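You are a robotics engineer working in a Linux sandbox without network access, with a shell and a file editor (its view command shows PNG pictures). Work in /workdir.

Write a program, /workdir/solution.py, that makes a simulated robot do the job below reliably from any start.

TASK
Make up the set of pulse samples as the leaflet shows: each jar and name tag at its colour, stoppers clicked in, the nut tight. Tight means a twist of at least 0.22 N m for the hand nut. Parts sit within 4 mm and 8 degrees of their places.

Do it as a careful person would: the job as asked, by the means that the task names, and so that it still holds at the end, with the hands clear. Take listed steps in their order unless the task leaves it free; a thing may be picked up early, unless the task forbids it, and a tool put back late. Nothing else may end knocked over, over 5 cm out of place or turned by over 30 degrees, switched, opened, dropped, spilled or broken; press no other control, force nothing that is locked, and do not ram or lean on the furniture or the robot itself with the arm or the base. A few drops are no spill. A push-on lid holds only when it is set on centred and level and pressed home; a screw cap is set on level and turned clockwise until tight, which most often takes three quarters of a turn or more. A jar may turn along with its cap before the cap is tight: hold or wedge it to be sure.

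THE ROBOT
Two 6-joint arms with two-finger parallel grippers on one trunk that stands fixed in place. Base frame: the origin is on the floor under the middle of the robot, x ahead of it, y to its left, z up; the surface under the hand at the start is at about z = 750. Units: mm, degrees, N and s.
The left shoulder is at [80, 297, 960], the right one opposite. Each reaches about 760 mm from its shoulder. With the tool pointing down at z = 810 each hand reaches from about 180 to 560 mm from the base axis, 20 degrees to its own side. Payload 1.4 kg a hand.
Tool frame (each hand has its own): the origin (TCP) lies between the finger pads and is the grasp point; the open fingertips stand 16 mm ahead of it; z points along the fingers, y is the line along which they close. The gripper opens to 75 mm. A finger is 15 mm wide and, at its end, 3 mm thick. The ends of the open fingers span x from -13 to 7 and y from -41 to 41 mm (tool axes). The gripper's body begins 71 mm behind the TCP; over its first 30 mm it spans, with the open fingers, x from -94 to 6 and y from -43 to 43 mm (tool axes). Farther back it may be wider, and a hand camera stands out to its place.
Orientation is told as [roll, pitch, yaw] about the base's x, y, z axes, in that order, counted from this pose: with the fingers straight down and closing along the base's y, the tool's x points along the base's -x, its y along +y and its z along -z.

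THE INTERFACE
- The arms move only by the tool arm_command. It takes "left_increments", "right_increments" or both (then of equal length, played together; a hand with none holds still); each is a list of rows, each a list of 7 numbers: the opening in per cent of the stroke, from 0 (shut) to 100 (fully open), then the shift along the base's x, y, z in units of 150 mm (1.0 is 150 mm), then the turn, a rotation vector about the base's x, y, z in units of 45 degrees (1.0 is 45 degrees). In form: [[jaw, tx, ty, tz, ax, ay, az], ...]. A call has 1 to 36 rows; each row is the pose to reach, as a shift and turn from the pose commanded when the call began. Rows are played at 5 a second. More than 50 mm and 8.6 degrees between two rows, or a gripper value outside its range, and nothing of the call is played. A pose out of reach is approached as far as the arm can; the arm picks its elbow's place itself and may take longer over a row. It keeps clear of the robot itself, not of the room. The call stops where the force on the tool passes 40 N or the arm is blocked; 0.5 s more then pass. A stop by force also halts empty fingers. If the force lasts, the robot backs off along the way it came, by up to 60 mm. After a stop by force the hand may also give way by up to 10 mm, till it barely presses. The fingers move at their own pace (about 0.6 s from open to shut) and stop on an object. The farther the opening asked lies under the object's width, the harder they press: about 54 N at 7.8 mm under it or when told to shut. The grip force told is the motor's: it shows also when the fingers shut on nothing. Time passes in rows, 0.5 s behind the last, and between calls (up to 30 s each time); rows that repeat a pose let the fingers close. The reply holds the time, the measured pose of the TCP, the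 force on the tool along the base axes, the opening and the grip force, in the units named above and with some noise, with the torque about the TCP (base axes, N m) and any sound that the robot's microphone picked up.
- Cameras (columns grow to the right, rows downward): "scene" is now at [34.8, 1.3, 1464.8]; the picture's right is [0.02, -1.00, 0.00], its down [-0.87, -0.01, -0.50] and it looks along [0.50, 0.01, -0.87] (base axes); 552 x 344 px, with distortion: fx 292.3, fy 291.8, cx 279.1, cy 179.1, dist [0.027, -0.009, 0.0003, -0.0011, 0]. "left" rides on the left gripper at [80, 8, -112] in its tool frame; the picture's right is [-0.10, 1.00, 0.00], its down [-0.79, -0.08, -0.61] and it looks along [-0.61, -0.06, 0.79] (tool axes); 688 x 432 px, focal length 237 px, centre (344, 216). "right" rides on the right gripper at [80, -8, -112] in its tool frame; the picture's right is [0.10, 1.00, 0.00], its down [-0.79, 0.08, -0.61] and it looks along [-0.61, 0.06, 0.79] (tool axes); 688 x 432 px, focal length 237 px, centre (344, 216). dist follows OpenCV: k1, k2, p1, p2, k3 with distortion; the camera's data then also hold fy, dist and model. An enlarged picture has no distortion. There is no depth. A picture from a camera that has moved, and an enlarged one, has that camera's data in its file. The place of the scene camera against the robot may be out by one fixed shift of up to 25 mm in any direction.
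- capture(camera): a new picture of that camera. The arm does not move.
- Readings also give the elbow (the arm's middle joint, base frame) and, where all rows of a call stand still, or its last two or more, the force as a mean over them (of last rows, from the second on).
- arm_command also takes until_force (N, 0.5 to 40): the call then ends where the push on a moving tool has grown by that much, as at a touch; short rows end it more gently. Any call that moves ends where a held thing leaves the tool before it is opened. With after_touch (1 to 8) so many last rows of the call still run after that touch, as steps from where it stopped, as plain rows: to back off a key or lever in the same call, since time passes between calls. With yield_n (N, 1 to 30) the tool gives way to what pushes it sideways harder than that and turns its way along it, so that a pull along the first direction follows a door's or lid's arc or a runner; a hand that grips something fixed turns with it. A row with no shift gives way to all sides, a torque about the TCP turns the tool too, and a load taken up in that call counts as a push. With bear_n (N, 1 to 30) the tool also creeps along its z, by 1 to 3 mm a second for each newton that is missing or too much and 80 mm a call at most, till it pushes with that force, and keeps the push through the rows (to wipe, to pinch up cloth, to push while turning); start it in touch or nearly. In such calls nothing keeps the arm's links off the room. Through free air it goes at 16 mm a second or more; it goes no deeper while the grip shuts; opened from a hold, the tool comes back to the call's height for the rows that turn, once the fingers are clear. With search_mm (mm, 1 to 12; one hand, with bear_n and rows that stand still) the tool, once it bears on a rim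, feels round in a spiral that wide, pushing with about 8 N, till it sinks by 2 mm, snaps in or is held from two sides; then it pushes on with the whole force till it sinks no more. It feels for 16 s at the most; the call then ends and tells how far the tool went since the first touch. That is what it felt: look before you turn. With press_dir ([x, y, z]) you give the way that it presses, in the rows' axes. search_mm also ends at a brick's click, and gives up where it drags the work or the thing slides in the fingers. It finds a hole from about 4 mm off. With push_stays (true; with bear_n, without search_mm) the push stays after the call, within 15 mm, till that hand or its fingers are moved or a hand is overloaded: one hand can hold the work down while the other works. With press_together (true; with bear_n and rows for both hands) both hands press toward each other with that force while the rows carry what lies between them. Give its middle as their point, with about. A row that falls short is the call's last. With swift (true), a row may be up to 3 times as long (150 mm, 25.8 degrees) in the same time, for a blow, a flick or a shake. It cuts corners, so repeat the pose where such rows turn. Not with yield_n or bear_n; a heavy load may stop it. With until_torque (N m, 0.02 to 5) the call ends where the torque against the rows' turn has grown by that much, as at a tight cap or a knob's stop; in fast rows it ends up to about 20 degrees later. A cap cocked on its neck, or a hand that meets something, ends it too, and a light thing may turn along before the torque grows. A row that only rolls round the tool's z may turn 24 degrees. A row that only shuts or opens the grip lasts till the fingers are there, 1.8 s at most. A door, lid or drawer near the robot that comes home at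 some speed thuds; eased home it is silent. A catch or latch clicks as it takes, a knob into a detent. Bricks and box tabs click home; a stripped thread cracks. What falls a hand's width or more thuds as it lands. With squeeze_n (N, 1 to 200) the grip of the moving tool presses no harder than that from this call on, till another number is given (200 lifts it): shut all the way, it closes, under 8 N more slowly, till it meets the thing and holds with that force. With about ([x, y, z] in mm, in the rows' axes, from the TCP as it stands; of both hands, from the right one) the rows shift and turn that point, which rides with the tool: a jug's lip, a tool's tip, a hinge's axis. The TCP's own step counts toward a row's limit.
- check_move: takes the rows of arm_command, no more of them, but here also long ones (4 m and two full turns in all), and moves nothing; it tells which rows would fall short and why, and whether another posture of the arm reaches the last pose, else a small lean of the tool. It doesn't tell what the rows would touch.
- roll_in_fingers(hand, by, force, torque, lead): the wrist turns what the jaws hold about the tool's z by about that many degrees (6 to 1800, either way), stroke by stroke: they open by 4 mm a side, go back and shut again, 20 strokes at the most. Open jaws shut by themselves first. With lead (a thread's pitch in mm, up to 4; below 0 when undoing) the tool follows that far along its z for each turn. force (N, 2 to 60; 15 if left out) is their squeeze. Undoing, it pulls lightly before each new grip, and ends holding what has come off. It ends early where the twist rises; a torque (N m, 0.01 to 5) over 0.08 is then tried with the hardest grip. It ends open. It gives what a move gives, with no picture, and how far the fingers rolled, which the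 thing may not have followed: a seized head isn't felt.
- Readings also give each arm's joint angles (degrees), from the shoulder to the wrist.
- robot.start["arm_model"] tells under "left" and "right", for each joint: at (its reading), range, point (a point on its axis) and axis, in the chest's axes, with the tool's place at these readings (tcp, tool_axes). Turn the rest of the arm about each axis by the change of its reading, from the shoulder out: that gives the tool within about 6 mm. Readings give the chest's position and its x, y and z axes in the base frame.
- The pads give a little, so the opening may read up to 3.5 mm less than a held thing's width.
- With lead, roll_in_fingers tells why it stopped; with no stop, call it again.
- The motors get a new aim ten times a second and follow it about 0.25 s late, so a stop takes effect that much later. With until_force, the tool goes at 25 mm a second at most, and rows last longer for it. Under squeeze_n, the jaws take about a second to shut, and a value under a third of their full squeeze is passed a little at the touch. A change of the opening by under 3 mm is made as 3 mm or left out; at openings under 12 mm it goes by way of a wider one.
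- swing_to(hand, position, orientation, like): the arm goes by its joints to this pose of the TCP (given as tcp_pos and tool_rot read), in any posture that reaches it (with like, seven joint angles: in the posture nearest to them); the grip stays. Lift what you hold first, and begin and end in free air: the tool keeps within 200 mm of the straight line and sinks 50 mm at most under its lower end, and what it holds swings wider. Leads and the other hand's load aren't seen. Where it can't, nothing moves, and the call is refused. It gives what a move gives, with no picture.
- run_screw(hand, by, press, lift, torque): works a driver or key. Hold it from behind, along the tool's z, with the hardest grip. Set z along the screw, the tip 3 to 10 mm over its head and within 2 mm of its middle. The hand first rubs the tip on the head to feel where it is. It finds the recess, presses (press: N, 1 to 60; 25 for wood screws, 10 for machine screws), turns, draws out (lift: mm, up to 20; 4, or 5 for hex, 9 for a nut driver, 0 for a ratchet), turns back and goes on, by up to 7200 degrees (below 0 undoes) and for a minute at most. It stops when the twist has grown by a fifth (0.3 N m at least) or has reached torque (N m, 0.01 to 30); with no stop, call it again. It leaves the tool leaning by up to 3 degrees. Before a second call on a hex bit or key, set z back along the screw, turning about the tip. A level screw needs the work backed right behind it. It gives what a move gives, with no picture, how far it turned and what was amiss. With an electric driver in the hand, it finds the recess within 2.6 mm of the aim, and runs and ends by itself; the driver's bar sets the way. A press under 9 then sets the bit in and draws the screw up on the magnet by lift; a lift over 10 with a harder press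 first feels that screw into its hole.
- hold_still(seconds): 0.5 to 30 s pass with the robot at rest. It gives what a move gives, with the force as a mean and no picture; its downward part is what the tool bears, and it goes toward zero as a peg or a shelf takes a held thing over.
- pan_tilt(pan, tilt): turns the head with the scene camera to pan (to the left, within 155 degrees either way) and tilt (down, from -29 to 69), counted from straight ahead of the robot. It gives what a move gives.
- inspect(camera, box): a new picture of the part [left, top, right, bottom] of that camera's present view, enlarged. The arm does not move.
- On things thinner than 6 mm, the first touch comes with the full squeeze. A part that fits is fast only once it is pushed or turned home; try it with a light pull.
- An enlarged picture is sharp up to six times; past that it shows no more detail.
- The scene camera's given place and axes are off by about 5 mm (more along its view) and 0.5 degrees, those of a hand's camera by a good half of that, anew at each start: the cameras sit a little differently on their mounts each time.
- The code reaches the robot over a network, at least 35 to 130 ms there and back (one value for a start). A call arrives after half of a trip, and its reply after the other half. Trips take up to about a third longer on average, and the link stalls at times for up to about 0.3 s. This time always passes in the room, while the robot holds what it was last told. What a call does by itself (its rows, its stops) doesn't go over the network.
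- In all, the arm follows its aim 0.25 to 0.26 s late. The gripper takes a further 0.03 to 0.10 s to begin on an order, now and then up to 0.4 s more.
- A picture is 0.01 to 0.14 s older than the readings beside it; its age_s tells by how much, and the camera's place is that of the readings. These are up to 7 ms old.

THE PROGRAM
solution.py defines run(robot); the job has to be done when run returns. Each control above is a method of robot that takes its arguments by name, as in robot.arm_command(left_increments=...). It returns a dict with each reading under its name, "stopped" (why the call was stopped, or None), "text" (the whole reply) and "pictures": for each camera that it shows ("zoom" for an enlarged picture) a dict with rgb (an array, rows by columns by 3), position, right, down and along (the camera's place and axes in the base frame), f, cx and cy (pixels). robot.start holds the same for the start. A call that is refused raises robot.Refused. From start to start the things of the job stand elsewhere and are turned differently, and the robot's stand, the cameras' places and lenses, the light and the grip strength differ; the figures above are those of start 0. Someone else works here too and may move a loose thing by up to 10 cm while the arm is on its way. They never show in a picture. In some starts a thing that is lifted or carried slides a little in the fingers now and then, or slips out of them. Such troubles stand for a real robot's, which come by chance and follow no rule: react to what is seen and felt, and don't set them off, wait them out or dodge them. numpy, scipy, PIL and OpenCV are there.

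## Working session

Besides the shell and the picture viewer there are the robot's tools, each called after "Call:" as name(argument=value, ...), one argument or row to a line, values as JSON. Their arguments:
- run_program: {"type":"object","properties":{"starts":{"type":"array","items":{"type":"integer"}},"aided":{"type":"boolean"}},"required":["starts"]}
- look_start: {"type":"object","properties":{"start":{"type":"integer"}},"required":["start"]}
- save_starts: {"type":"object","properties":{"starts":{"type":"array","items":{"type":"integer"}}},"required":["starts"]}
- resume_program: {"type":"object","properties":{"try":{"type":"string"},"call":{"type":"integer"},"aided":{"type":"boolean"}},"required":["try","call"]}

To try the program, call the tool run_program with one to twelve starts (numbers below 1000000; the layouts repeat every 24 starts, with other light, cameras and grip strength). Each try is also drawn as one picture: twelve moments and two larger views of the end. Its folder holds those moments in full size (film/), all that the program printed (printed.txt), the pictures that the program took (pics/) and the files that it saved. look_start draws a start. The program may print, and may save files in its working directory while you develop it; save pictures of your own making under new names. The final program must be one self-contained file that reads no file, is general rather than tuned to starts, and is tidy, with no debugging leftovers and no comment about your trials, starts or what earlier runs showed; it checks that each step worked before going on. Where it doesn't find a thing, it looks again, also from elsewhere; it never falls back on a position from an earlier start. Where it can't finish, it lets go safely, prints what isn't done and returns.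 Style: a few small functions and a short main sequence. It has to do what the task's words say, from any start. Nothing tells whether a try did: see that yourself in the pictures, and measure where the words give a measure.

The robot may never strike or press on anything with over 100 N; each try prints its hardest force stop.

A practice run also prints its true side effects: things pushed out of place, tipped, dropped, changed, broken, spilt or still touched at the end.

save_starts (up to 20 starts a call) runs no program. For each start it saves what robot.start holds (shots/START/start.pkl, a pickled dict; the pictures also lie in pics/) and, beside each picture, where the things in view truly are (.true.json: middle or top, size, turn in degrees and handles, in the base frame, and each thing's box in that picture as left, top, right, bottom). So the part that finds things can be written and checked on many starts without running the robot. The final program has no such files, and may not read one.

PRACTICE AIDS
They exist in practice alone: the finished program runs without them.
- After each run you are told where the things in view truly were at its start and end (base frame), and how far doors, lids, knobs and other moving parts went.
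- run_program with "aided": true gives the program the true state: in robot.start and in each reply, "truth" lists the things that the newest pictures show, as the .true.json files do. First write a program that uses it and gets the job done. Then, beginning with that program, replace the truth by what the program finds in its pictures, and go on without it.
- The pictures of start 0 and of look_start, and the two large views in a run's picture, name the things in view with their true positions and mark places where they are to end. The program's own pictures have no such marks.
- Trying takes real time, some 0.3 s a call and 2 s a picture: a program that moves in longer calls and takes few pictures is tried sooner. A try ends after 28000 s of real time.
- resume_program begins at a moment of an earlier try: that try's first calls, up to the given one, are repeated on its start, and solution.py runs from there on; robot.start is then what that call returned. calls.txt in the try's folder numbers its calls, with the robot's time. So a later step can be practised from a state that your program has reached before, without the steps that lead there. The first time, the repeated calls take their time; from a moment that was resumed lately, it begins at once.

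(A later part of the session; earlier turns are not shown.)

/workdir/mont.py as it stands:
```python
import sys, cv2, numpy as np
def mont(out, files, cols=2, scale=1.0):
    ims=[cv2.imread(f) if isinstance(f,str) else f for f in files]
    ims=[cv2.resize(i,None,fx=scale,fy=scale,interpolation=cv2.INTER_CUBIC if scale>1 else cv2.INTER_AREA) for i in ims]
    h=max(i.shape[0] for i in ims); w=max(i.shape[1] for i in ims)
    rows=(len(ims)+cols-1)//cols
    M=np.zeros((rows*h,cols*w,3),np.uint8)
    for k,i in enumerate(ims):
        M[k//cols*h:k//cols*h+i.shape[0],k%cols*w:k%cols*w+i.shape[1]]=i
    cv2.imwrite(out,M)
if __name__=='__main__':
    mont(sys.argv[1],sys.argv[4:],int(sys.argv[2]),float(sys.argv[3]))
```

```bash
cd /workdir; cat src/d_scene.py src/e_bench.py
```

```text
# ---------------------------------------------------------------- the scene camera

def table_grid(height, step):
    """Points of a level grid over the whole work area."""
    xs, ys = np.arange(190, 830, step), np.arange(-720, 760, step)
    return np.stack(np.broadcast_arrays(xs[:, None], ys[None], float(height)), -1)


def patches(view, mask, height):
    """The patches of a mask, laid onto a level plane; each is a list of points, the largest comes first."""
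    grid = table_grid(height, 2.0)
    laid = (view.sample(view.pixels(grid), mask.astype(np.float32)) > 0.5) & view.shows(grid)
    laid = cv2.morphologyEx(laid.astype(np.uint8), cv2.MORPH_CLOSE, np.ones((3, 3)))
    rims = sorted(cv2.findContours(laid, cv2.RETR_EXTERNAL, cv2.CHAIN_APPROX_NONE)[0], key=cv2.contourArea)
    return [grid[cv2.drawContours(0 * laid, [rim], 0, 1, -1) > 0][:, :2] for rim in rims[:-4:-1] if len(rim) > 60]


def lengthwise(patch, height):
    """The pose in the middle of a long patch, with y along it."""
    across = np.linalg.eigh(np.cov(patch.T))[1][:, 0]
    return at(*patch.mean(0), height, np.arctan2(across[1] * np.sign(across[0]), abs(across[0])))


def distances(solids, points):
    """The distance of each point (rows) from each obstacle (columns); below zero inside it."""
    x, y, yaw, half_x, half_y, radius, top = np.transpose(solids)
    dx, dy = points[:, :1] - x, points[:, 1:2] - y
    beside = np.hypot(np.maximum(np.abs(dx * np.cos(yaw) + dy * np.sin(yaw)) - half_x, 0),
                      np.maximum(np.abs(dy * np.cos(yaw) - dx * np.sin(yaw)) - half_y, 0)) - radius
    return np.maximum(beside, points[:, 2:] - top)


def clearest(views, point):
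    """The view that has this point nearest to its middle."""
    return min(views, key=lambda view: np.abs(2 * view.pixels(point) / view.image.shape[1::-1] - 1).max())


def hunt(views, part, free):
    """The best place for a part on the free cells of the table's grid, and its score."""
    grid = table_grid(TABLE + part.foot + 0.7 * part.height, 4.0)
    share = np.max([view.sample(view.pixels(grid), view.face(part.colour)) * view.shows(grid) for view in views], 0)
    share = cv2.GaussianBlur(share * free, (0, 0), 2.0)
    found = [(None, 0.0)]
    for point in grid[(share > 0.2) & (share == cv2.dilate(share, np.ones((9, 9))))]:
        where, score = part.find(clearest(views, point), at(*point[:2], TABLE + part.foot), 28)
        cell = np.clip(np.round((where[:2, 3] - grid[0, 0, :2]) / 4).astype(int), 0, np.array(free.shape) - 1)
        found.append((where, score * free[tuple(cell)]))
    return max(found, key=lambda entry: entry[1])


def table_top(view):
    """Which cells of the table's grid lie on the mat."""
    grid = table_grid(TABLE, 4.0)
    mat = np.linalg.norm(tint(view.image) - tint(shade("mat")), axis=-1) < 0.06
    hull = cv2.convexHull(((patches(view, mat, TABLE)[0] - grid[0, 0, :2])[:, ::-1] / 4).astype(np.int32))
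    return cv2.erode(cv2.fillConvexPoly(np.zeros(grid.shape[:2], np.uint8), hull, 1), np.ones((5, 5))) > 0


def leaflet(view, tray):
    """The leaflet as an obstacle: a wall over the front edge of the white patch behind the tray."""
    paper = (view.face("white") > 0.3) & (view.image.mean(-1) > shade("mat").mean() + 0.15)
    for patch in patches(view, paper, TABLE):
        if len(patch) > 2000 and abs(patch[:, 1].mean() - tray[1, 3]) < 350 and patch[:, 0].mean() > tray[0, 3]:
            hull = cv2.convexHull(patch.astype(np.float32))[:, 0]
            edges = np.stack([hull, np.roll(hull, 1, 0)], 1)
            front = max(edges, key=lambda e: abs(e[0, 1] - e[1, 1]) * (e[:, 0].mean() < patch[:, 0].mean()))
            wall = lengthwise(np.linspace(*front, 3), TABLE)
            places = apply(inverse(wall), np.c_[patch, 0 * patch[:, 0]])
            sides = np.percentile(places[places[:, 0] < 25, 1], [0, 100])
            return [solid(wall @ at(100, sides.mean()), 100, np.ptp(sides) / 2, 0, 330)]
    return []


class Head:
    """The scene camera, with the error of its given pose as far as the tray reveals it."""

    def __init__(self, robot):
        self.robot = robot
        self.shift, self.twist, self.balance = np.eye(4), np.eye(4), 0.0
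        self.camera = camera_pose(robot.start["pictures"]["scene"])

    def look(self, point=None, zoom=1.0):
        if point is None:
            picture = self.robot.capture(camera="scene")["pictures"]["scene"]
            self.balance = balance_of(picture)
        else:
            picture = enlarge(self.robot, "scene", apply(inverse(self.camera), point), zoom)
        self.camera = self.shift @ camera_pose(picture) @ self.twist
        return View(picture, self.camera, self.balance)

    def find_tray(self, last):
        """The tray's pose, from the long wood-coloured patch and then from its rings and slots."""
        view = self.look()
        wood = patches(view, tint(view.image) @ np.float32([1, 0, -1]) > 0.45, TRAY_TOP)
        guesses = [lengthwise(patch, TRAY_TOP) @ at(16, -8) for patch in wood]
        for guess in guesses if last is None else [last, *guesses]:
            view = self.look(guess[:3, 3], 2.6)
            if last is None:
                guess, spread = swivel(view, TRAY, guess, 3), (30, 30, 20, 0.4, 0.4, 5)
            else:
                guess, spread = shuffle(view, TRAY, guess), (10, 10, 0.1, 0.01, 0.01, 3)
            seen, share, _ = fit(view, TRAY, guess, spread, (6, 4, 3, 2, 2))
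            if share > (0.45 if last is None else 0.25):
                return seen
        return None

    def align(self, seen):
        """Takes the tray as level and at its true height, which corrects the camera; returns its pose."""
        tray = at(*seen[:2, 3], TRAY_TOP, yaw_of(seen))
        given = inverse(self.shift) @ self.camera @ inverse(self.twist)
        self.camera = tray @ inverse(seen) @ self.camera
        self.shift = pose(self.camera[:3, 3] - given[:3, 3])
        self.twist = inverse(self.shift @ given) @ self.camera
        return tray


# ---------------------------------------------------------------- the bench

class Bench:
    """The robot and all that it knows about the things before it."""

    def __init__(self, robot):
        self.robot, self.head = robot, Head(robot)
        self.arms = [Arm(robot, "left"), Arm(robot, "right")]
        self.jars = [Jar(f"{c} jar", c, at(0, y, POCKET_FLOOR)) for c, y in POCKET_Y.items()]
        self.stoppers = [Stopper(f"stopper of the {jar.name}", "white", raised(jar.home, 53)) for jar in self.jars]
        self.tags = [Tag(f"{c} name tag", c, at(SLOT_X, y, SLOT_FLOOR)) for c, y in POCKET_Y.items()]
        self.bar, self.nut = Bar("keeper bar", "brown", at(z=54)), Nut("hand nut", "black", at(z=64))
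        self.parts = [*self.jars, *self.stoppers, *self.tags, self.bar, self.nut]
        self.tray, self.fixtures = None, []

    def solids(self, *without):
        """All obstacles but the table and these parts."""
        result = [solid(self.tray @ at(x=-13), 48, 222, 0, 0), solid(self.tray, 0, 0, 8, 54),
                  solid(self.tray, 0, 0, 4, 82), solid(at(), 182, 435, 0, 875),
                  *(solid(at(*arm.points[0]), 0, 0, 60, 200) for arm in self.arms), *self.fixtures]
        for part in self.parts:
            if part.pose is not None and part not in without:
                result += part.solids(part.pose)
        return np.array(result)

    def free(self, margin):
        """Which cells of the table's grid have this much room round them."""
        grid = table_grid(0, 4.0)
        return self.table & (distances(self.solids(), grid.reshape(-1, 3)).min(1).reshape(grid.shape[:2]) > margin)

    def survey(self):
        """Clears the scene camera's view and finds the tray and the parts."""
        for arm in self.arms:
            arm.park()
        seen = self.head.find_tray(self.tray)
        if seen is None:
            raise Trouble("the tray is not to be seen")
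        self.tray = self.head.align(seen) if self.tray is None else seen
        wide = self.head.look()
        self.read(wide, [self.head.look(np.array([x, y, TABLE]), 2.6) for x in (320, 600) for y in (430, 0, -430)])

    def read(self, wide, views):
        """Finds the parts that are not yet in place: where they were last seen, or else anywhere on the table."""
        first = not self.fixtures
        if first:
            self.table, self.fixtures = table_top(wide), leaflet(wide, self.tray)
        lost = []
        for part in self.parts:
            if part.done:
                part.pose = self.tray @ part.home
            elif part.pose is not None:
                part.pose, score = part.find(clearest(views, part.pose[:3, 3]), part.pose, 6)
                if score < part.clear:
                    part.pose = None
            if part.pose is None:
                lost.append(part)
        for part in sorted(lost, key=lambda p: (p.rank, p.colour in ("black", "white"), p.colour)):
            if part is self.bar:
                guesses = [lengthwise(patch, TABLE + part.foot) for patch in patches(wide, wide.face("brown") > 0.4, 772)]
                found = [part.find(clearest(views, guess[:3, 3]), guess, 14) for guess in guesses]
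                where, score = max([(None, 0.0), *found], key=lambda entry: entry[1])
            else:
                where, score = hunt(views, part, self.free(part.room))
            if score > part.clear:
                part.pose = where
                self.fixtures += part.stand(where)
```

```bash
cd /workdir; cat src/f_plan.py src/g_carry.py; cat tmp/sol_018.py; cat dev.py; cat build.sh
```

```text
# ---------------------------------------------------------------- planning

def gripper_points(opening):
    """Points on the outside of the fingers, the gripper's body and its camera, in the tool's frame."""
    points = [(x, side * (opening / 2 + thickness), z) for z in np.linspace(-60, 16, 20) for side in (1, -1)
              for x in np.linspace(max(finger_back(z), -94), 6, int((6 - finger_back(z)) / 9) + 2)
              for thickness in (0, finger_thickness(z))]
    points += [(x, y, -62) for x in np.linspace(-94, 6, 9) for y in np.linspace(-45, 45, 9)]
    points += [(x, y, z) for x in (-94, 8) for y in np.linspace(-45, 45, 7) for z in (-85, -110, -135)]
    points += [(x, y, z) for x, z in ((25, -122), (45, -120), (68, -117), (80, -110), (91, -103), (106, -123))
               for y in (-22, -8, 8, 22)]
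    return np.array(points)


def strain(arm, tool):
    """How awkward a pose is for the arm; infinite where it, or the air over it, is out of reach."""
    joints, short = arm.solve(tool)
    if short > 0.1 or (np.minimum(joints - arm.limits[:, 0], arm.limits[:, 1] - joints) < 5 * DEG).any():
        return np.inf
    above, short = arm.solve(raised(tool, max(25, 865 - tool[2, 3])), joints)
    elbow = min(joints[2], above[2] + 10 * DEG) / DEG
    return np.inf if short > 0.1 or elbow < 22 else max(45 - elbow, 0) ** 2 / 80 + (joints[5] / DEG / 60) ** 2


def crowding(solids, points):
    """The cost of how near these points come to the obstacles and the table; infinite if they touch."""
    room = np.r_[distances(solids, points).min(0), points[:, 2].min() - TABLE + 0.5]
    return np.inf if room.min() < 1 else (np.maximum(8 - room, 0) ** 2).sum() / 5


def stance(arm, part, grip, where, solids, points):
    """The cost of holding a part at a pose, and that pose; a round part is turned as suits best."""
    best = (np.inf, where)
    near = solids[distances(solids, np.array([[*where[:2, 3], 0]]))[0] < 200]
    near = near if len(near) else solids[:1]
    for turn in (0, 15, -15, 30, -30, 45, -45, 60, -60, 80, -80, 100, -100) if part.round else (0,):
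        turned = at(*where[:3, 3], arm.heading(where[:3, 3]) + turn * DEG) if part.round else where
        cost = crowding(near, apply(turned @ grip, points))
        if cost + (turn / 70) ** 2 < best[0]:
            best = min(best, (cost + strain(arm, turned @ grip), turned), key=lambda entry: entry[0])
    return best


def best_carry(bench, part, start, goal, limit=np.inf):
    """The cheapest way to take a part from one pose to another: (cost, arm, grip, start, goal), or None."""
    solids, points, best = bench.solids(part), gripper_points(part.width + 2 * part.play), None
    for arm in bench.arms:
        for cost, grip in part.grips(arm.side):
            ends = []
            for where in (goal, start):
                if cost < limit:
                    more, turned = stance(arm, part, grip, where, solids, points)
                    cost, ends = cost + more, [turned] + ends
            if cost < limit:
                limit, best = cost, (cost, arm, grip, *ends)
    return best


def rests(bench, part):
    """Places where a part may be set down between two holds."""
    if isinstance(part, Tag):
        slots = [bench.tray @ tag.home for tag in bench.tags]
        return [slot for slot in slots if distances(bench.solids(), raised(slot, 20)[None, :3, 3]).min() > 3]
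    spots = table_grid(TABLE, 4.0)[bench.free(60)]
    aims = [(300, 0), (330, np.clip(part.pose[1, 3], -150, 150))] if part.round and len(spots) else []
    return [at(*spots[np.linalg.norm(spots[:, :2] - aim, axis=1).argmin()]) for aim in aims]


def plan(bench, part):
    """The next carry for a part: to its place or, where that is awkward, to a rest on the way."""
    goal = bench.tray @ part.home
    best = best_carry(bench, part, part.pose, goal)
    limit = best[0] - RELAY_COST if best else np.inf
    for rest in rests(bench, part) if limit > 0 else []:
        if np.linalg.norm(gap(rest, part.pose)[:2]) > 50 and np.linalg.norm(gap(rest, goal)[:2]) > 5:
            first = best_carry(bench, part, part.pose, rest, limit)
            second = first and best_carry(bench, part, rest, goal, limit - first[0])
            if second:
                limit, best = first[0] + second[0], first
    if not best:
        raise Trouble(f"no hand can get at the {part.name}")
    return best[1:]


# ---------------------------------------------------------------- carrying

def travel(bench, arm, goal, part, opening, held=None):
    """Takes the tool up, across and down to a pose, no higher than the things under its way call for."""
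    for other in bench.arms:
        if other is not arm:
            other.park()
    if arm.parked:
        arm.swing(arm.nearest(raised(goal, 950 - goal[2, 3])))
    points, solids, start = gripper_points(max(opening, arm.width))[::2], bench.solids(), arm.tool()
    if held is not None:
        points, solids = np.r_[points, apply(held, part.underside())], bench.solids(part)
    step, level = gap(start, goal) * [1, 1, 0, 1, 1, 1], min(start[2, 3], goal[2, 3])
    for share in np.linspace(0, 1, int(np.linalg.norm(step[:2]) / 15 + np.linalg.norm(step[3:]) / 0.15) + 2):
        spots = apply(moved(start, share * step), points)
        tops = np.where(distances(solids, spots * [1, 1, 0]) < 14, solids[:, -1], TABLE)
        level = max(level, start[2, 3] + (np.where(tops > 900, TABLE, tops).max(1) - spots[:, 2]).max() + 14)
    ways = [arm.nearest(raised(end, level - end[2, 3])) for end in (start, goal) if level > end[2, 3] + 2]
    arm.jaw = arm.jaw if held is not None else min(opening / 0.75, 100)
    arm.move(*ways, goal)


def sight(arm, part, where, reach=14):
    """Where the hand camera sees a standing part, near where it is thought to be."""
    view = arm.look(apply(where, (0, 0, part.height / 2)), part.zoom)
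    seen, score = part.find(view, where, reach)
    if score < part.clear:
        raise Trouble(f"the {part.name} is not where it was")
    return seen


def in_hand(arm, part, view, held):
    """The part's pose in the tool's frame, allowing for a slide between the fingers."""
    pads = at(z=PAD)
    turns = [(0, turn * DEG, 0) for turn in span(12, 4)]
    poses = around(view.tool @ pads, span(10, 2), (0,), span(10, 2), turns) @ inverse(pads) @ held
    seen, score = part.locate(view, poses, part.loose, held=True)
    if score < 0.7 * part.clear or arm.width < part.width - 6:
        raise Trouble(f"the {part.name} is not in the hand")
    return inverse(view.tool) @ seen


def pick(bench, arm, part, grip, start):
    """Takes hold of a part and lifts it clear; returns its pose in the tool's frame."""
    over = part.height + 12 - apply(grip, (6, 0, 16))[2]
    travel(bench, arm, raised(start @ grip, over), part, part.width + 2 * part.play)
    start = part.pose = sight(arm, part, start)
    if np.linalg.norm(gap(arm.tool(), start @ grip)[:2]) > 3:
        arm.move(raised(start @ grip, over - 4), pace=10, hold=2)
    arm.move(raised(start @ grip, 1), pace=8)
    arm.trim(start @ grip, np.eye(4), 2, part.leeway)
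    if arm.tool()[2, 3] > (start @ grip)[2, 3] + part.leeway + 2:
        raise Trouble(f"the fingers do not get down round the {part.name}")
    held = inverse(arm.tool()) @ start
    held[1, 3] -= apply(held, apply(grip, (0, 0, PAD)))[1]
    arm.open_to(0)
    if not -5 < arm.width - part.width < 3.5:
        raise Trouble(f"the fingers have not got the {part.name} (opening {arm.width} mm)")
    arm.load = part.weight
    arm.move(raised(arm.tool(), 22), pace=7, hold=0)
    return held


def take_aim(bench, arm, part, held, goal):
    """Looks at the held part and at its place in one picture; returns the part's hold and that place."""
    view = arm.look(apply(arm.tool() @ held, (0, 0, -5)), part.aim_zoom)
    held = in_hand(arm, part, view, held)
    if goal[2, 3] > TABLE + 1:
        tray, _, count = fit(view, TRAY, bench.tray, (3, 3, 1, 0.15, 0.15, 0.5), (12, 8, 5, 3, 2))
        DEBUG("   tray", gap(bench.tray, tray) / np.repeat([1, DEG], 3), count)
        if count < 40:
            raise Trouble("the tray is not where it was")
        goal = tray @ inverse(bench.tray) @ goal
        if isinstance(part, Stopper):
            jar = bench.jars[bench.stoppers.index(part)]
            seen, score = jar.find(view, raised(goal, -53), 2)
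            if score > jar.clear:
                goal = at(*gap(goal, raised(seen, 53))[:3]) @ goal
    return held, goal


def hover(arm, held, mouth):
    """The tool's pose from which the shoulder alone takes a held part down to a pose."""
    joints = arm.solve(mouth @ inverse(held))[0]
    return arm.tool(joints - 8 * arm.dip(joints)[0])


def over(arm, held, goal):
    """How far a held part is over a pose."""
    return (arm.tool() @ held)[2, 3] - goal[2, 3]


def enter(arm, part, held, mouth):
    """Lines a held part up with the mouth of its place and lowers it in; True if it went in."""
    arm.trim(mouth, held, 0.6, angle=3 if part.round else 0.5)
    turn, slope = arm.dip(arm.joints)
    command = arm.bearing(arm.joints + turn * (over(arm, held, mouth) + 5)) + np.sign(turn) * arm.friction.mean(0)
    command[3:] = arm.aim[3:]
    arm.play([arm.aim + (command - arm.aim) * min(k / 7, 1) for k in range(2, 11)])
    e = gap(mouth, arm.tool() @ held)
    DEBUG('   dipped', e[:3], (e[:3] + slope * e[2])[:2])
    for strength in (3, 4.5):
        if over(arm, held, mouth) > -2.5:
            command = command + turn * 2
            arm.rock(command, arm.WRIST, strength)
            DEBUG('   rocked', gap(mouth, arm.tool() @ held)[:3])
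    return over(arm, held, mouth) < -2.5


def let_go(arm, part):
    arm.load = 0.0
    arm.open_to(part.width + 2 * part.play)
    arm.move(arm.nearest(raised(arm.tool(), part.height + 12 - part.waist)), pace=9, hold=2)


def put(bench, arm, part, held, goal):
    """Carries a held part to a pose, seats it there and lets go."""
    entry = part.entry if goal[2, 3] > TABLE + 1 else 0
    travel(bench, arm, hover(arm, held, raised(goal, entry)), part, part.width, held)
    for attempt in range(5):
        held, aim = take_aim(bench, arm, part, held, goal)
        error = gap(arm.tool(), hover(arm, held, raised(aim, entry)))
        DEBUG('   hover error', error[:3], error[3:] / DEG)
        if np.linalg.norm(error[:2]) < 7 and error[2] < 5 and np.linalg.norm(error[3:5]) < 3 * DEG:
            if not entry or enter(arm, part, held, raised(aim, entry)):
                break
            arm.move(raised(arm.tool(), 8), pace=4, hold=0)
        arm.move(hover(arm, held, raised(aim, entry)), pace=6)
    else:
        raise Trouble(f"the {part.name} does not go in")
    arm.move(raised(aim, -3) @ inverse(held), pace=4, free=False)
    DEBUG('   lowered', gap(aim, arm.tool() @ held)[:3])
    if isinstance(part, Stopper) and entry:
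        for force in (8, 14, 20, 26, 32):
            reply = arm.press(force)
            DEBUG('   pressed', force, gap(aim, arm.tool() @ held)[:3], [k for k in reply if k not in arm.robot.start], reply['text'][-150:] if 'click' in reply['text'] else '')
            if 'click' in reply['text']:
                break
    else:
        arm.press(5)
        DEBUG('   pressed', gap(aim, arm.tool() @ held)[:3])
    let_go(arm, part)
    part.pose = sight(arm, part, aim, 4)
    DEBUG("   rests", gap(aim, part.pose)[:3])
import sys; sys.path.insert(0,'/workdir')
from dev import *
def move_part(b,p):
    for k in range(3):
        arm,grip,start,goal=plan(b,p)
        DEBUG(p.name,arm.name,'tilt',round(np.degrees(np.arccos(-grip[2,2]))),start[:3,3],'->',goal[:3,3],'t',LOG[-1][3].get('time'))
        held=pick(b,arm,p,grip,start); put(b,arm,p,held,goal)
        if np.linalg.norm(gap(goal,b.tray@p.home)[:3])<1: p.done=True; break
@guarded
def run(robot):
    b=Bench(robot); b.survey()
    for a in b.arms: calibrate(a,b.tray)
    L,R=b.arms
    far=lambda a,w: np.hypot(*(w[:2,3]-a.points[0,:2]))
    ps=sorted([p.pose for p in b.stoppers],key=lambda w:far(R,w))
    for p,w in zip(b.stoppers[::-1],ps): p.pose=w
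    for p in sorted(b.jars,key=lambda p:far(L,p.pose))+b.stoppers[::-1]+b.tags:
        try: move_part(b,p)
        except Trouble as e:
            print(p.name,e); DEBUG('TROUBLE',e)
            for a in b.arms:
                if not a.parked: a.load=0; a.open_to(60); a.park()
    for a in b.arms: a.park()
    b.head.look(b.tray[:3,3],2.6)
"""Dev harness: logs replies and draws every fit."""
import sys,pickle,time,cv2,numpy as np
import core
from core import *
from mont import mont
np.set_printoptions(precision=2,suppress=True,linewidth=200)
_f=[None]
def DEBUG(*a):
    if _f[0] is None: _f[0]=open('log.txt','w')
    print(*a,file=_f[0],flush=True)
core.DEBUG=DEBUG
LOG=[]; SHOTS=[]; FITS=[]; N=[0]
class Spy:
    def __init__(s,r): s.r=r; s.start=r.start; s.Refused=r.Refused; s.arms=[]
    def __getattr__(s,n):
        f=getattr(s.r,n)
        def g(**k):
            N[0]+=1
            rep=f(**k)
            LOG.append((N[0],n,k,{a:b for a,b in rep.items() if a not in('pictures','truth')}))
            t=rep.get('text','')
            snd=[l for l in t.splitlines() if 'sound' in l.lower() or 'heard' in l.lower()]
            if rep.get('stopped') or snd: DEBUG(f'   [{N[0]}] {n} stopped={rep.get("stopped")} {snd}')
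            return rep
        return g
def overlay(view,part,where,held=False,size=300,text=''):
    mm=110 if isinstance(part,Bar) else 46
    im=view.lens['rgb'][...,::-1].copy()
    c=view.pixels(apply(where,(0,0,part.height/2))); s=view.scale(where[:3,3]); k=size/(2*mm*s)
    M=np.array([[k,0,size/2-k*c[0]],[0,k,size/2-k*c[1]]]); out=cv2.warpAffine(im,M,(size,size),flags=cv2.INTER_CUBIC)
    px,n,seen=drawn(view,part.outline(apply(inverse(where),view.eye),held),where)
    for p,ok in zip(px*k+M[:,2],seen):
        if np.abs(p).max()<2000: cv2.circle(out,tuple(int(round(x*8)) for x in p),6,(255,0,255) if ok else (255,255,0),-1,cv2.LINE_AA,3)
    cv2.putText(out,text,(2,12),0,0.42,(255,255,255),1,cv2.LINE_AA)
    return out
_locate=Part.locate
def locate(self,view,poses,spread,held=False,*a,**k):
    w,s=_locate(self,view,poses,spread,held,*a,**k)
    if view.tool is not None:
        g=poses[len(poses)//2]; d=inverse(g)@w
        DEBUG(f'   [{N[0]}] {"held" if held else "see"} {self.name}: {s:.2f} d{d[:3,3]} r{rotvec(d)/DEG}')
        SHOTS.append(overlay(view,self,w,held,text=f'{N[0]} {s:.2f} {d[:3,3].round(1)}'))
        lens={a:b for a,b in view.lens.items() if a!='rgb'}
        FITS.append(dict(n=N[0],cls=type(self).__name__,colour=self.colour,lens=lens,png=cv2.imencode('.png',view.lens['rgb'])[1],camera=view.camera,tool=view.tool,opening=view.opening,
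                         balance=(view.image-log_colour(view.lens)).mean((0,1)),guess=g,where=w,held=held,score=s))
    return w,s
Part.locate=locate
def finish(bench=None):
    for i in range(0,len(SHOTS),24): mont(f'fits{i//24}.png',SHOTS[i:i+24],6,1)
    pickle.dump((LOG,FITS),open('log.pkl','wb'))
def guarded(job):
    def run(robot):
        robot=Spy(robot); t=time.time()
        try: job(robot)
        finally: finish(); print(f'real {time.time()-t:.0f}s calls {N[0]}')
    return run
#!/bin/bash
cd /workdir; cat src/*.py > core.py
```

```bash
cd /workdir; cat tmp/data.py tmp/cal.py tmp/plantest.py; ls runs runs/018_start0 start0/pics; nproc
```

```text
import sys,glob,pickle,cv2,numpy as np
sys.path.insert(0,'/workdir')
from core import *
from mont import mont
np.set_printoptions(precision=2,suppress=True,linewidth=200)
def load(n):
    f=glob.glob(f'/workdir/runs/01[01]_start{n}/survey.pkl')[0]
    tray,views,truth=pickle.load(open(f,'rb'))
    things={}
    for t in truth:
        if not t: continue
        for th in (t['things'] if isinstance(t,dict) else t):
            things[(th['name'],tuple(th['centre']))]=th
    return tray,[View(l,c,balance_of(views[0][0])) for l,c in views],list(things.values())
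class Fake:
    def __init__(s,n=0): s.start=pickle.load(open(f'/workdir/shots/{n}/start.pkl','rb'))
def overlay(view,part,where,held=False,size=260,mm=50,text=''):
    im=view.lens['rgb'][...,::-1].copy()
    c=view.pixels(apply(where,(0,0,part.height/2))); s=view.scale(where[:3,3]); k=size/(2*mm*s)
    M=np.array([[k,0,size/2-k*c[0]],[0,k,size/2-k*c[1]]]); out=cv2.warpAffine(im,M,(size,size),flags=cv2.INTER_CUBIC)
    px,n,seen=drawn(view,part.outline(apply(inverse(where),view.eye),held),where)
    for p,ok in zip(px*k+M[:,2],seen): cv2.circle(out,tuple(int(round(x*8)) for x in p),6,(255,0,255) if ok else (255,255,0),-1,cv2.LINE_AA,3)
    cv2.putText(out,text,(2,12),0,0.42,(255,255,255),1,cv2.LINE_AA)
    return out
def bench_of(n):
    tray,views,th=load(n); b=Bench(Fake(n%24)); b.tray=tray; b.read(views[0],views[1:]); return b,views,th
import core
_tt=core.table_top
def _t2(v):
    g=table_grid(0,4.0); return _tt(v)&~((g[...,0]<270)&(g[...,1]<-580))
core.table_top=_t2
def state(n):
    st=pickle.load(open('/workdir/tmp/state%s.pkl'%('a' if n<36 else 'b'),'rb'))[0][n]
    b=Bench(Fake(n%24)); b.tray,b.table,b.fixtures=st[:3]
    for p,w in zip(b.parts,st[3]): p.pose=w
    return b
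def replay(run,n,name='left'):
    """(call, commanded joints, measured joints, wrench, reply) for each arm_command of an arm"""
    LOG,FITS=pickle.load(open(f'/workdir/runs/{run}/log.pkl','rb'))
    a=Arm(Fake(n%24),name); a.robot=None
    import json
    cmd=a.chain(a.aim)[0]; out=[]
    for k,f,kw,rep in LOG:
        if f=='swing_to' and kw['hand']==name: cmd=from_angles(kw['position'],kw['orientation']); a.note(rep)
        if f=='arm_command' and name+'_increments' in kw:
            cmd=moved(cmd,np.array(kw[name+'_increments'][-1][1:])*np.repeat([150,45*DEG],3)); a.note(rep)
            qc=a.unchain(cmd,a.joints)[0]
            out.append((k,qc,a.joints.copy(),np.r_[rep[name+'_force'],rep[name+'_wrist_torque']],a.chain(a.joints)[1],rep,kw))
            if rep['stopped']: cmd=a.chain(a.joints)[0]
    return out,FITS
def view_of(f):
    lens=dict(f['lens'],rgb=cv2.imdecode(f['png'],1)); return View(lens,f['camera'],f['balance'],f['tool'],f['opening'])
from data import *
class R: pass
def get(n):
    tray,out,start=pickle.load(open(f'/workdir/runs/019_start{n}/cal.pkl','rb')); r=R(); r.start=start
    for name,(sight,S,mount,err) in out.items():
        a=Arm(r,name); a.mount=mount; a.errors=err
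        yield a,tray,sight,S
def resid(a,data,tool):
    # error of the predicted place of a point 150 mm before the camera (in heading frame), and of the rotation
    o=[]
    for q,way,cam,*_ in data:
        c=tool(q,way)@a.mount; p=np.array([0,0,150.]); d=apply(cam,p)-apply(c,p); h=a.heading(c[:3,3]); Rz=at(yaw=-h)[:3,:3]
        o.append(np.r_[Rz@d,Rz@gap(c,cam)[3:]/DEG])
    return np.array(o)
if __name__=='__main__':
  for n in (0,6,12):
    for a,tray,sight,S in get(n):
        S=[s for s in S if s[3]>0.55 and s[4]>200]
        r0=resid(a,sight,a.tool); r=resid(a,S,a.tool)
        print(n,a.name,len(sight),len(S),'cal rms',np.sqrt((r0**2).mean(0)),'test mean',r.mean(0),'sd',r.std(0))
        print('   err',a.errors[:3],a.errors[3:12]/DEG,a.errors[12:15])
        if n==0:
            for s,x in sorted(zip(S,r),key=lambda e:e[0][0][2]): print('     q',(s[0]/DEG).round(),x,round(s[3],2),s[4])
from data import *
import time
for n in map(int,sys.argv[1:]):
    b=state(n); t0=time.time(); out=[]
    L,R=b.arms
    far=lambda a,w: np.hypot(*(w[:2,3]-a.points[0,:2]))
    ps=sorted([p.pose for p in b.stoppers],key=lambda w:far(R,w))
    for p,w in zip(b.stoppers[::-1],ps): p.pose=w
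    for p in sorted(b.jars,key=lambda p:far(L,p.pose))+b.stoppers[::-1]+b.tags+[b.bar,b.nut]:
        s=p.name[0] if not isinstance(p,Stopper) else 's'
        for k in range(3):
            try: arm,grip,st,goal=plan(b,p)
            except Trouble: s+='!FAIL'; p.pose=b.tray@p.home; break
            pts=gripper_points(p.width+2*p.play); sol=b.solids(p)
            cl=[]
            for w in (st,goal):
                d=distances(sol,apply(w@grip,pts)).min(0); d=np.sort(d)
                cl.append(d[int(w is goal and p is b.nut)])
            tilt=np.degrees(np.arccos(-grip[2,2]))
            s+=f' {arm.name[0].upper()}{tilt:.0f}'+(f'({cl[0]:.0f},{cl[1]:.0f})' if min(cl)<4 else '')
            if p is b.bar: s+=f' lean{np.degrees(np.arcsin(abs(grip[2,1]))):.0f} y{(grip@at(z=PAD))[1,3]:.0f} tab{apply(st@grip,pts)[:,2].min()-TABLE:.1f}'
            p.pose=goal
            if np.linalg.norm(gap(goal,b.tray@p.home)[:3])<1: break
        out.append(s)
    print(n,'|'.join(out),f'{time.time()-t0:.0f}s',flush=True)
runs:
003_start0
004_start0
005_start0
006_start0
007_start0
008_start0
009_start0
009_start13
010_start24
010_start25
010_start26
010_start27
010_start28
010_start29
010_start30
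010_start31
010_start32
010_start33
010_start34
010_start35
011_start36
011_start37
011_start38
011_start39
011_start40
011_start41
011_start42
011_start43
011_start44
011_start45
011_start46
011_start47
012_start0
013_start0
014_start0
015_start0
016_start0
016_start5
017_start0
017_start5
018_start0
018_start12
018_start5
018_start6
019_start0
019_start12
019_start5
019_start6

runs/018_start0:
calls.txt
film
film.png
fits0.png
fits1.png
fits2.png
log.pkl
log.txt
pics
printed.txt
solution.py

start0/pics:
000_left.json
000_left.png
000_right.json
000_right.png
000_scene.json
000_scene.png
2
```

View /workdir/start0/pics/000_scene.png

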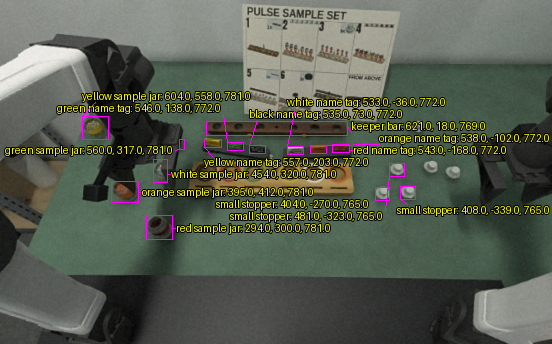

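```bash
cd /workdir; head -150 runs/018_start0/log.txt | cut -c1-170
```

```text
red jar left tilt 15 [287.86 297.16 750.01] -> [454.73 144.24 757.5 ] t 86.2
   [56] see red jar: 0.77 d[-0.41  0.17 -0.25] r[-0.   -0.03  0.  ]
      trim 0 [ 1.52 -0.24] 2.7 -0.16
   [61] held red jar: 0.80 d[ 1.63  0.43 -4.39] r[ 0.46  1.95 -0.1 ]
   tray [ 0.67 -1.07  0.54 -0.   -0.16 -0.11] 300
   hover error [-4.07 -1.37  0.52] [-1.05 -1.62 -0.13]
      trim 0 [-3.95 -1.77] -7.2 -0.12
      trim 1 [-0.95 -1.11] -7.8 -0.41
      trim 2 [-0.81  0.25] -8.2 0.10
      trim 3 [-0.64  0.38] -8.1 0.02
   dipped [-3.34  1.89 -3.23] [-2.36  1.49]
   lowered [-3.22  0.68  9.07]
   pressed [-3.07  1.11  9.29]
   [71] see red jar: 0.18 d[-3.19  2.01 -0.04] r[-0.  0. -0.]
TROUBLE the red jar is not where it was
orange jar left tilt 30 [387.52 409.61 750.01] -> [ 455.97 -153.75  757.5 ] t 134.9
   [77] see orange jar: 0.85 d[0.27 0.31 0.01] r[ 0.01 -0.03  0.  ]
      trim 0 [2.4  0.25] -0.2 -0.08
      trim 1 [-0.73 -1.46] -2.3 -0.26
   [84] held orange jar: 0.89 d[ 2.25 -0.16 -1.14] r[-0.23 -0.62 -0.  ]
   tray [ 1.67 -2.57  2.86 -0.22 -0.18 -0.04] 129
   hover error [ 1.59 -1.47  3.62] [ 0.28 -0.03  0.04]
      trim 0 [ 0.68 -0.08] -4.3 0.04
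      trim 1 [-0.54 -0.3 ] -3.4 -0.01
      trim 2 [-0.71  0.33] -6.9 0.05
      trim 3 [-0.25 -0.02] -6.2 -0.13
   dipped [ 0.23  1.13 -4.84] [0.88 0.34]
   lowered [ 0.3  -0.84  5.85]
   pressed [0.05 2.59 0.52]
   [93] see orange jar: 0.82 d[-1.9   3.71  0.57] r[-0.01 -0.01 -0.  ]
   rests [1.55 3.87 0.56]
white jar left tilt 20 [446.32 317.9  750.02] -> [455.69 -87.75 757.5 ] t None
   [95] see white jar: 0.54 d[0.95 0.95 0.53] r[ 0.01 -0.01  0.  ]
      trim 0 [ 0.39 -1.21] -0.9 -0.04
   [100] held white jar: 0.47 d[ 1.59  0.08 -3.24] r[0.18 1.74 0.  ]
   tray [ 1.88 -2.08  1.83 -0.4  -0.03 -0.15] 190
   hover error [-0.39 -0.79  4.66] [-1.93 -0.72 -0.26]
      trim 0 [-1.17 -1.06] -3.1 -0.25
      trim 1 [-1.75 -0.55] -4.3 -0.13
      trim 2 [0.44 0.49] -6.0 -0.01
      trim 3 [-0.28  0.25] -5.5 0.03
   dipped [-0.42  0.5  -5.8 ] [ 0.54 -0.48]
   lowered [ 0.58  0.86 -1.07]
   pressed [ 1.42 -0.95  2.81]
   [109] see white jar: 0.24 d[0.8  1.51 0.49] r[-0.01  0.01 -0.  ]
TROUBLE the white jar is not where it was
green jar left tilt 15 [553.06 314.84 750.03] -> [455.    78.24 757.5 ] t 233.5
   [115] see green jar: 0.75 d[2.66 1.69 0.37] r[ 0.  0. -0.]
      trim 0 [1.41 1.17] -4.0 -0.09
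   [120] held green jar: 0.76 d[ 0.2   0.3  -0.32] r[ 0.29  0.19 -0.02]
   tray [ 1.1  -1.59  1.28 -0.17 -0.11 -0.1 ] 134
   hover error [-0.7  -2.5  -0.18] [-0.54  0.19 -0.5 ]
      trim 0 [-1.73 -2.52] -8.0 -0.49
      trim 1 [-0.77 -1.11] -9.2 -0.19
      trim 2 [-1.04  0.54] -9.1 0.12
      trim 3 [0.2  0.35] -9.2 0.03
   dipped [-1.39  0.61 -1.43] [-1.03  0.4 ]
   rocked [-0.93  1.32 -6.15]
   lowered [ 0.77 -1.16 -0.23]
   pressed [ 0.74  0.56 -0.09]
   [130] see green jar: 0.55 d[-1.72  2.04  0.18] r[ 0.01 -0.01  0.  ]
   rests [1.51 2.2  0.17]
black jar left tilt 15 [553.82 393.72 750.06] -> [454.46 210.24 757.5 ] t None
   [132] see black jar: 0.51 d[3.51 1.3  0.25] r[-0.  0. -0.]
      trim 0 [-0.04  1.21] -3.9 0.17
   [138] held black jar: 0.54 d[ 0.85  0.48 -0.16] r[0.57 0.16 0.  ]
   tray [ 0.7  -0.35  0.64  0.05 -0.18 -0.17] 157
   hover error [ 1.2  -3.54  2.78] [-0.61 -0.77 -0.56]
      trim 0 [-0.11 -3.64] -5.0 -0.55
      trim 1 [-1.46 -0.26] -5.9 -0.34
      trim 2 [ 0.06 -0.5 ] -5.9 0.07
   dipped [-1.79  1.2  -3.09] [-0.78  0.95]
   lowered [-0.4   0.64 -2.  ]
   pressed [-0.09  1.04 -1.19]
   [146] see black jar: 0.48 d[-1.08  1.32  0.06] r[-0.   -0.01 -0.  ]
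   rests [-0.75  1.52  0.06]
yellow jar left tilt 30 [594.96 555.58 750.02] -> [455.42 -21.75 757.5 ] t None
   [148] see yellow jar: 0.84 d[7.69 1.7  0.5 ] r[-0.    0.02 -0.  ]
      trim 0 [-0.44  0.48] -5.6 -0.04
      trim 1 [-1.77  0.47] -4.8 0.19
   [156] held yellow jar: 0.74 d[-1.7   0.12  3.78] r[ 0.2  -0.74 -0.  ]
   tray [ 1.98 -1.67  1.39 -0.21 -0.13 -0.28] 125
   hover error [ 0.15 -4.23 -2.99] [ 0.14  0.31 -0.48]
      trim 0 [-0.16 -4.07] -10.8 -0.47
      trim 1 [-0.6  -0.86] -13.3 -0.36
      trim 2 [-0.54  0.69] -13.7 0.07
      trim 3 [-0.44  0.24] -13.6 0.22
   dipped [-0.99  1.71 -2.83] [-0.42  1.28]
   lowered [-1.67  1.13 -0.55]
   pressed [-0.79  1.78  0.13]
   [165] see yellow jar: 0.53 d[-3.92  1.75  0.87] r[ 0.  0. -0.]
   rests [1.36 4.08 0.86]
stopper of the orange jar right tilt 15 [ 401.47 -272.12  749.94] -> [ 455.97 -153.75  810.5 ] t None
   [170] see stopper of the orange jar: 0.80 d[ 0.36 -0.35 -0.02] r[-0.  0.  0.]
      trim 0 [ 1.74 -0.06] 1.5 -0.11
   [175] held stopper of the orange jar: 0.43 d[-1.46 -0.03  0.37] r[ 1.3   0.99 -0.  ]
   tray [ 0.7   0.07 -0.07 -0.06 -0.13  0.06] 187
   [175] see orange jar: 0.68 d[-1.04  1.09  0.1 ] r[ 0.01 -0.   -0.  ]
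   hover error [1.29 1.55 0.4 ] [-0.99 -1.75  0.18]
      trim 0 [1.65 0.76] -7.9 0.19
      trim 1 [1.2  1.02] -8.3 -0.05
      trim 2 [-0.3  -0.61] -8.6 -0.27
      trim 3 [ 0.26 -0.22] -8.5 0.15
   dipped [-2.04 -0.6  -4.42] [-0.96 -0.22]
   lowered [-0.62 -0.65  2.87]
   pressed 8 [-0.47 -1.11  2.85] ["right joints allow a turn about the tool's z of"] 
   pressed 14 [-0.22 -1.97  2.72] ["right joints allow a turn about the tool's z of"] 
   [183] arm_command stopped=None ['heard: snap']
   pressed 20 [-0.37 -2.21  1.28] ["right joints allow a turn about the tool's z of", 'heard'] 
   pressed 26 [-0.1  -2.28  1.27] ["right joints allow a turn about the tool's z of"] 
   pressed 32 [ 0.32 -2.42  1.02] ["right joints allow a turn about the tool's z of"] 
   [188] see stopper of the orange jar: 0.73 d[ 1.6  -1.33 -0.25] r[ 0.  0. -0.]
   rests [ 1.96 -0.7  -0.24]
stopper of the white jar right tilt 15 [ 405.9  -341.42  749.96] -> [455.69 -87.75 810.5 ] t None
   [190] see stopper of the white jar: 0.60 d[ 2.44 -0.16  0.08] r[-0.  0.  0.]
      trim 0 [ 0.2  -0.49] -1.3 0.01
   [196] held stopper of the white jar: 0.44 d[0.21 0.55 1.17] r[ 1.2  -2.19  0.  ]
   tray [ 0.73  0.09  0.49  0.02 -0.13  0.03] 206
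   [196] see white jar: 0.13 d[-0.19 -1.36  0.03] r[0. 0. 0.]
   hover error [ 2.13  2.47 -1.24] [-2.02  0.87  0.18]
      trim 0 [1.46 1.16] -9.6 0.19
      trim 1 [0.33 1.34] -10.1 -0.12
      trim 2 [0.24 0.03] -10.6 0.10
   dipped [-0.17 -1.02  1.35] [-0.44 -1.16]
   rocked [-0.23  0.39  1.23]
   rocked [ 2.73 -0.27 -5.77]
   lowered [2.23 1.21 2.81]
   pressed 8 [2.82 0.58 2.93] ["right joints allow a turn about the tool's z of"] 
   pressed 14 [3.33 0.16 2.73] ["right joints allow a turn about the tool's z of"] 
   [205] arm_command stopped=None ['heard: snap']
   pressed 20 [3.16 0.17 1.54] ["right joints allow a turn about the tool's z of", 'heard'] 
   pressed 26 [3.59 0.33 1.77] ["right joints allow a turn about the tool's z of"] 
   pressed 32 [ 3.93 -0.11  1.54] ["right joints allow a turn about the tool's z of"] 
   [210] see stopper of the white jar: 0.83 d[ 1.83 -1.99  0.21] r[ 0.    0.01 -0.  ]
   rests [ 2.55 -0.89  0.21]
stopper of the yellow jar right tilt 15 [ 478.   -324.86  749.96] -> [455.42 -21.75 810.5 ] t None
   [212] see stopper of the yellow jar: 0.72 d[ 1.   -0.72  0.06] r[-0.  0.  0.]
      trim 0 [0.65 0.52] -2.5 0.07
      trim 1 [-0.26  0.1 ] 1.1 -0.05
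   [218] held stopper of the yellow jar: 0.16 d[ 1.05 -0.31  5.38] r[  1.21 -13.41   0.07]
TROUBLE the stopper of the yellow jar is not in the hand
stopper of the green jar right tilt 25 [ 487.56 -422.2   749.97] -> [455.    78.24 810.5 ] t 505.9
   [224] see stopper of the green jar: 0.66 d[ 3.41 -1.78  0.04] r[0. 0. 0.]
      trim 0 [-0.64 -0.34] -1.5 -0.13
   [230] held stopper of the green jar: 0.28 d[-2.72 -0.19  1.29] r[-0.3   0.73 -0.01]
TROUBLE the stopper of the green jar is not in the hand
stopper of the red jar right tilt 35 [ 468.98 -478.12  749.93] -> [454.73 144.24 810.5 ] t 530.3
   [236] see stopper of the red jar: 0.54 d[ 8.25 -2.07  0.03] r[-0. -0. -0.]
TROUBLE the stopper of the red jar is not where it was
stopper of the black jar right tilt 44 [ 631.54 -415.4   749.96] -> [454.46 210.24 810.5 ] t 540.6
```

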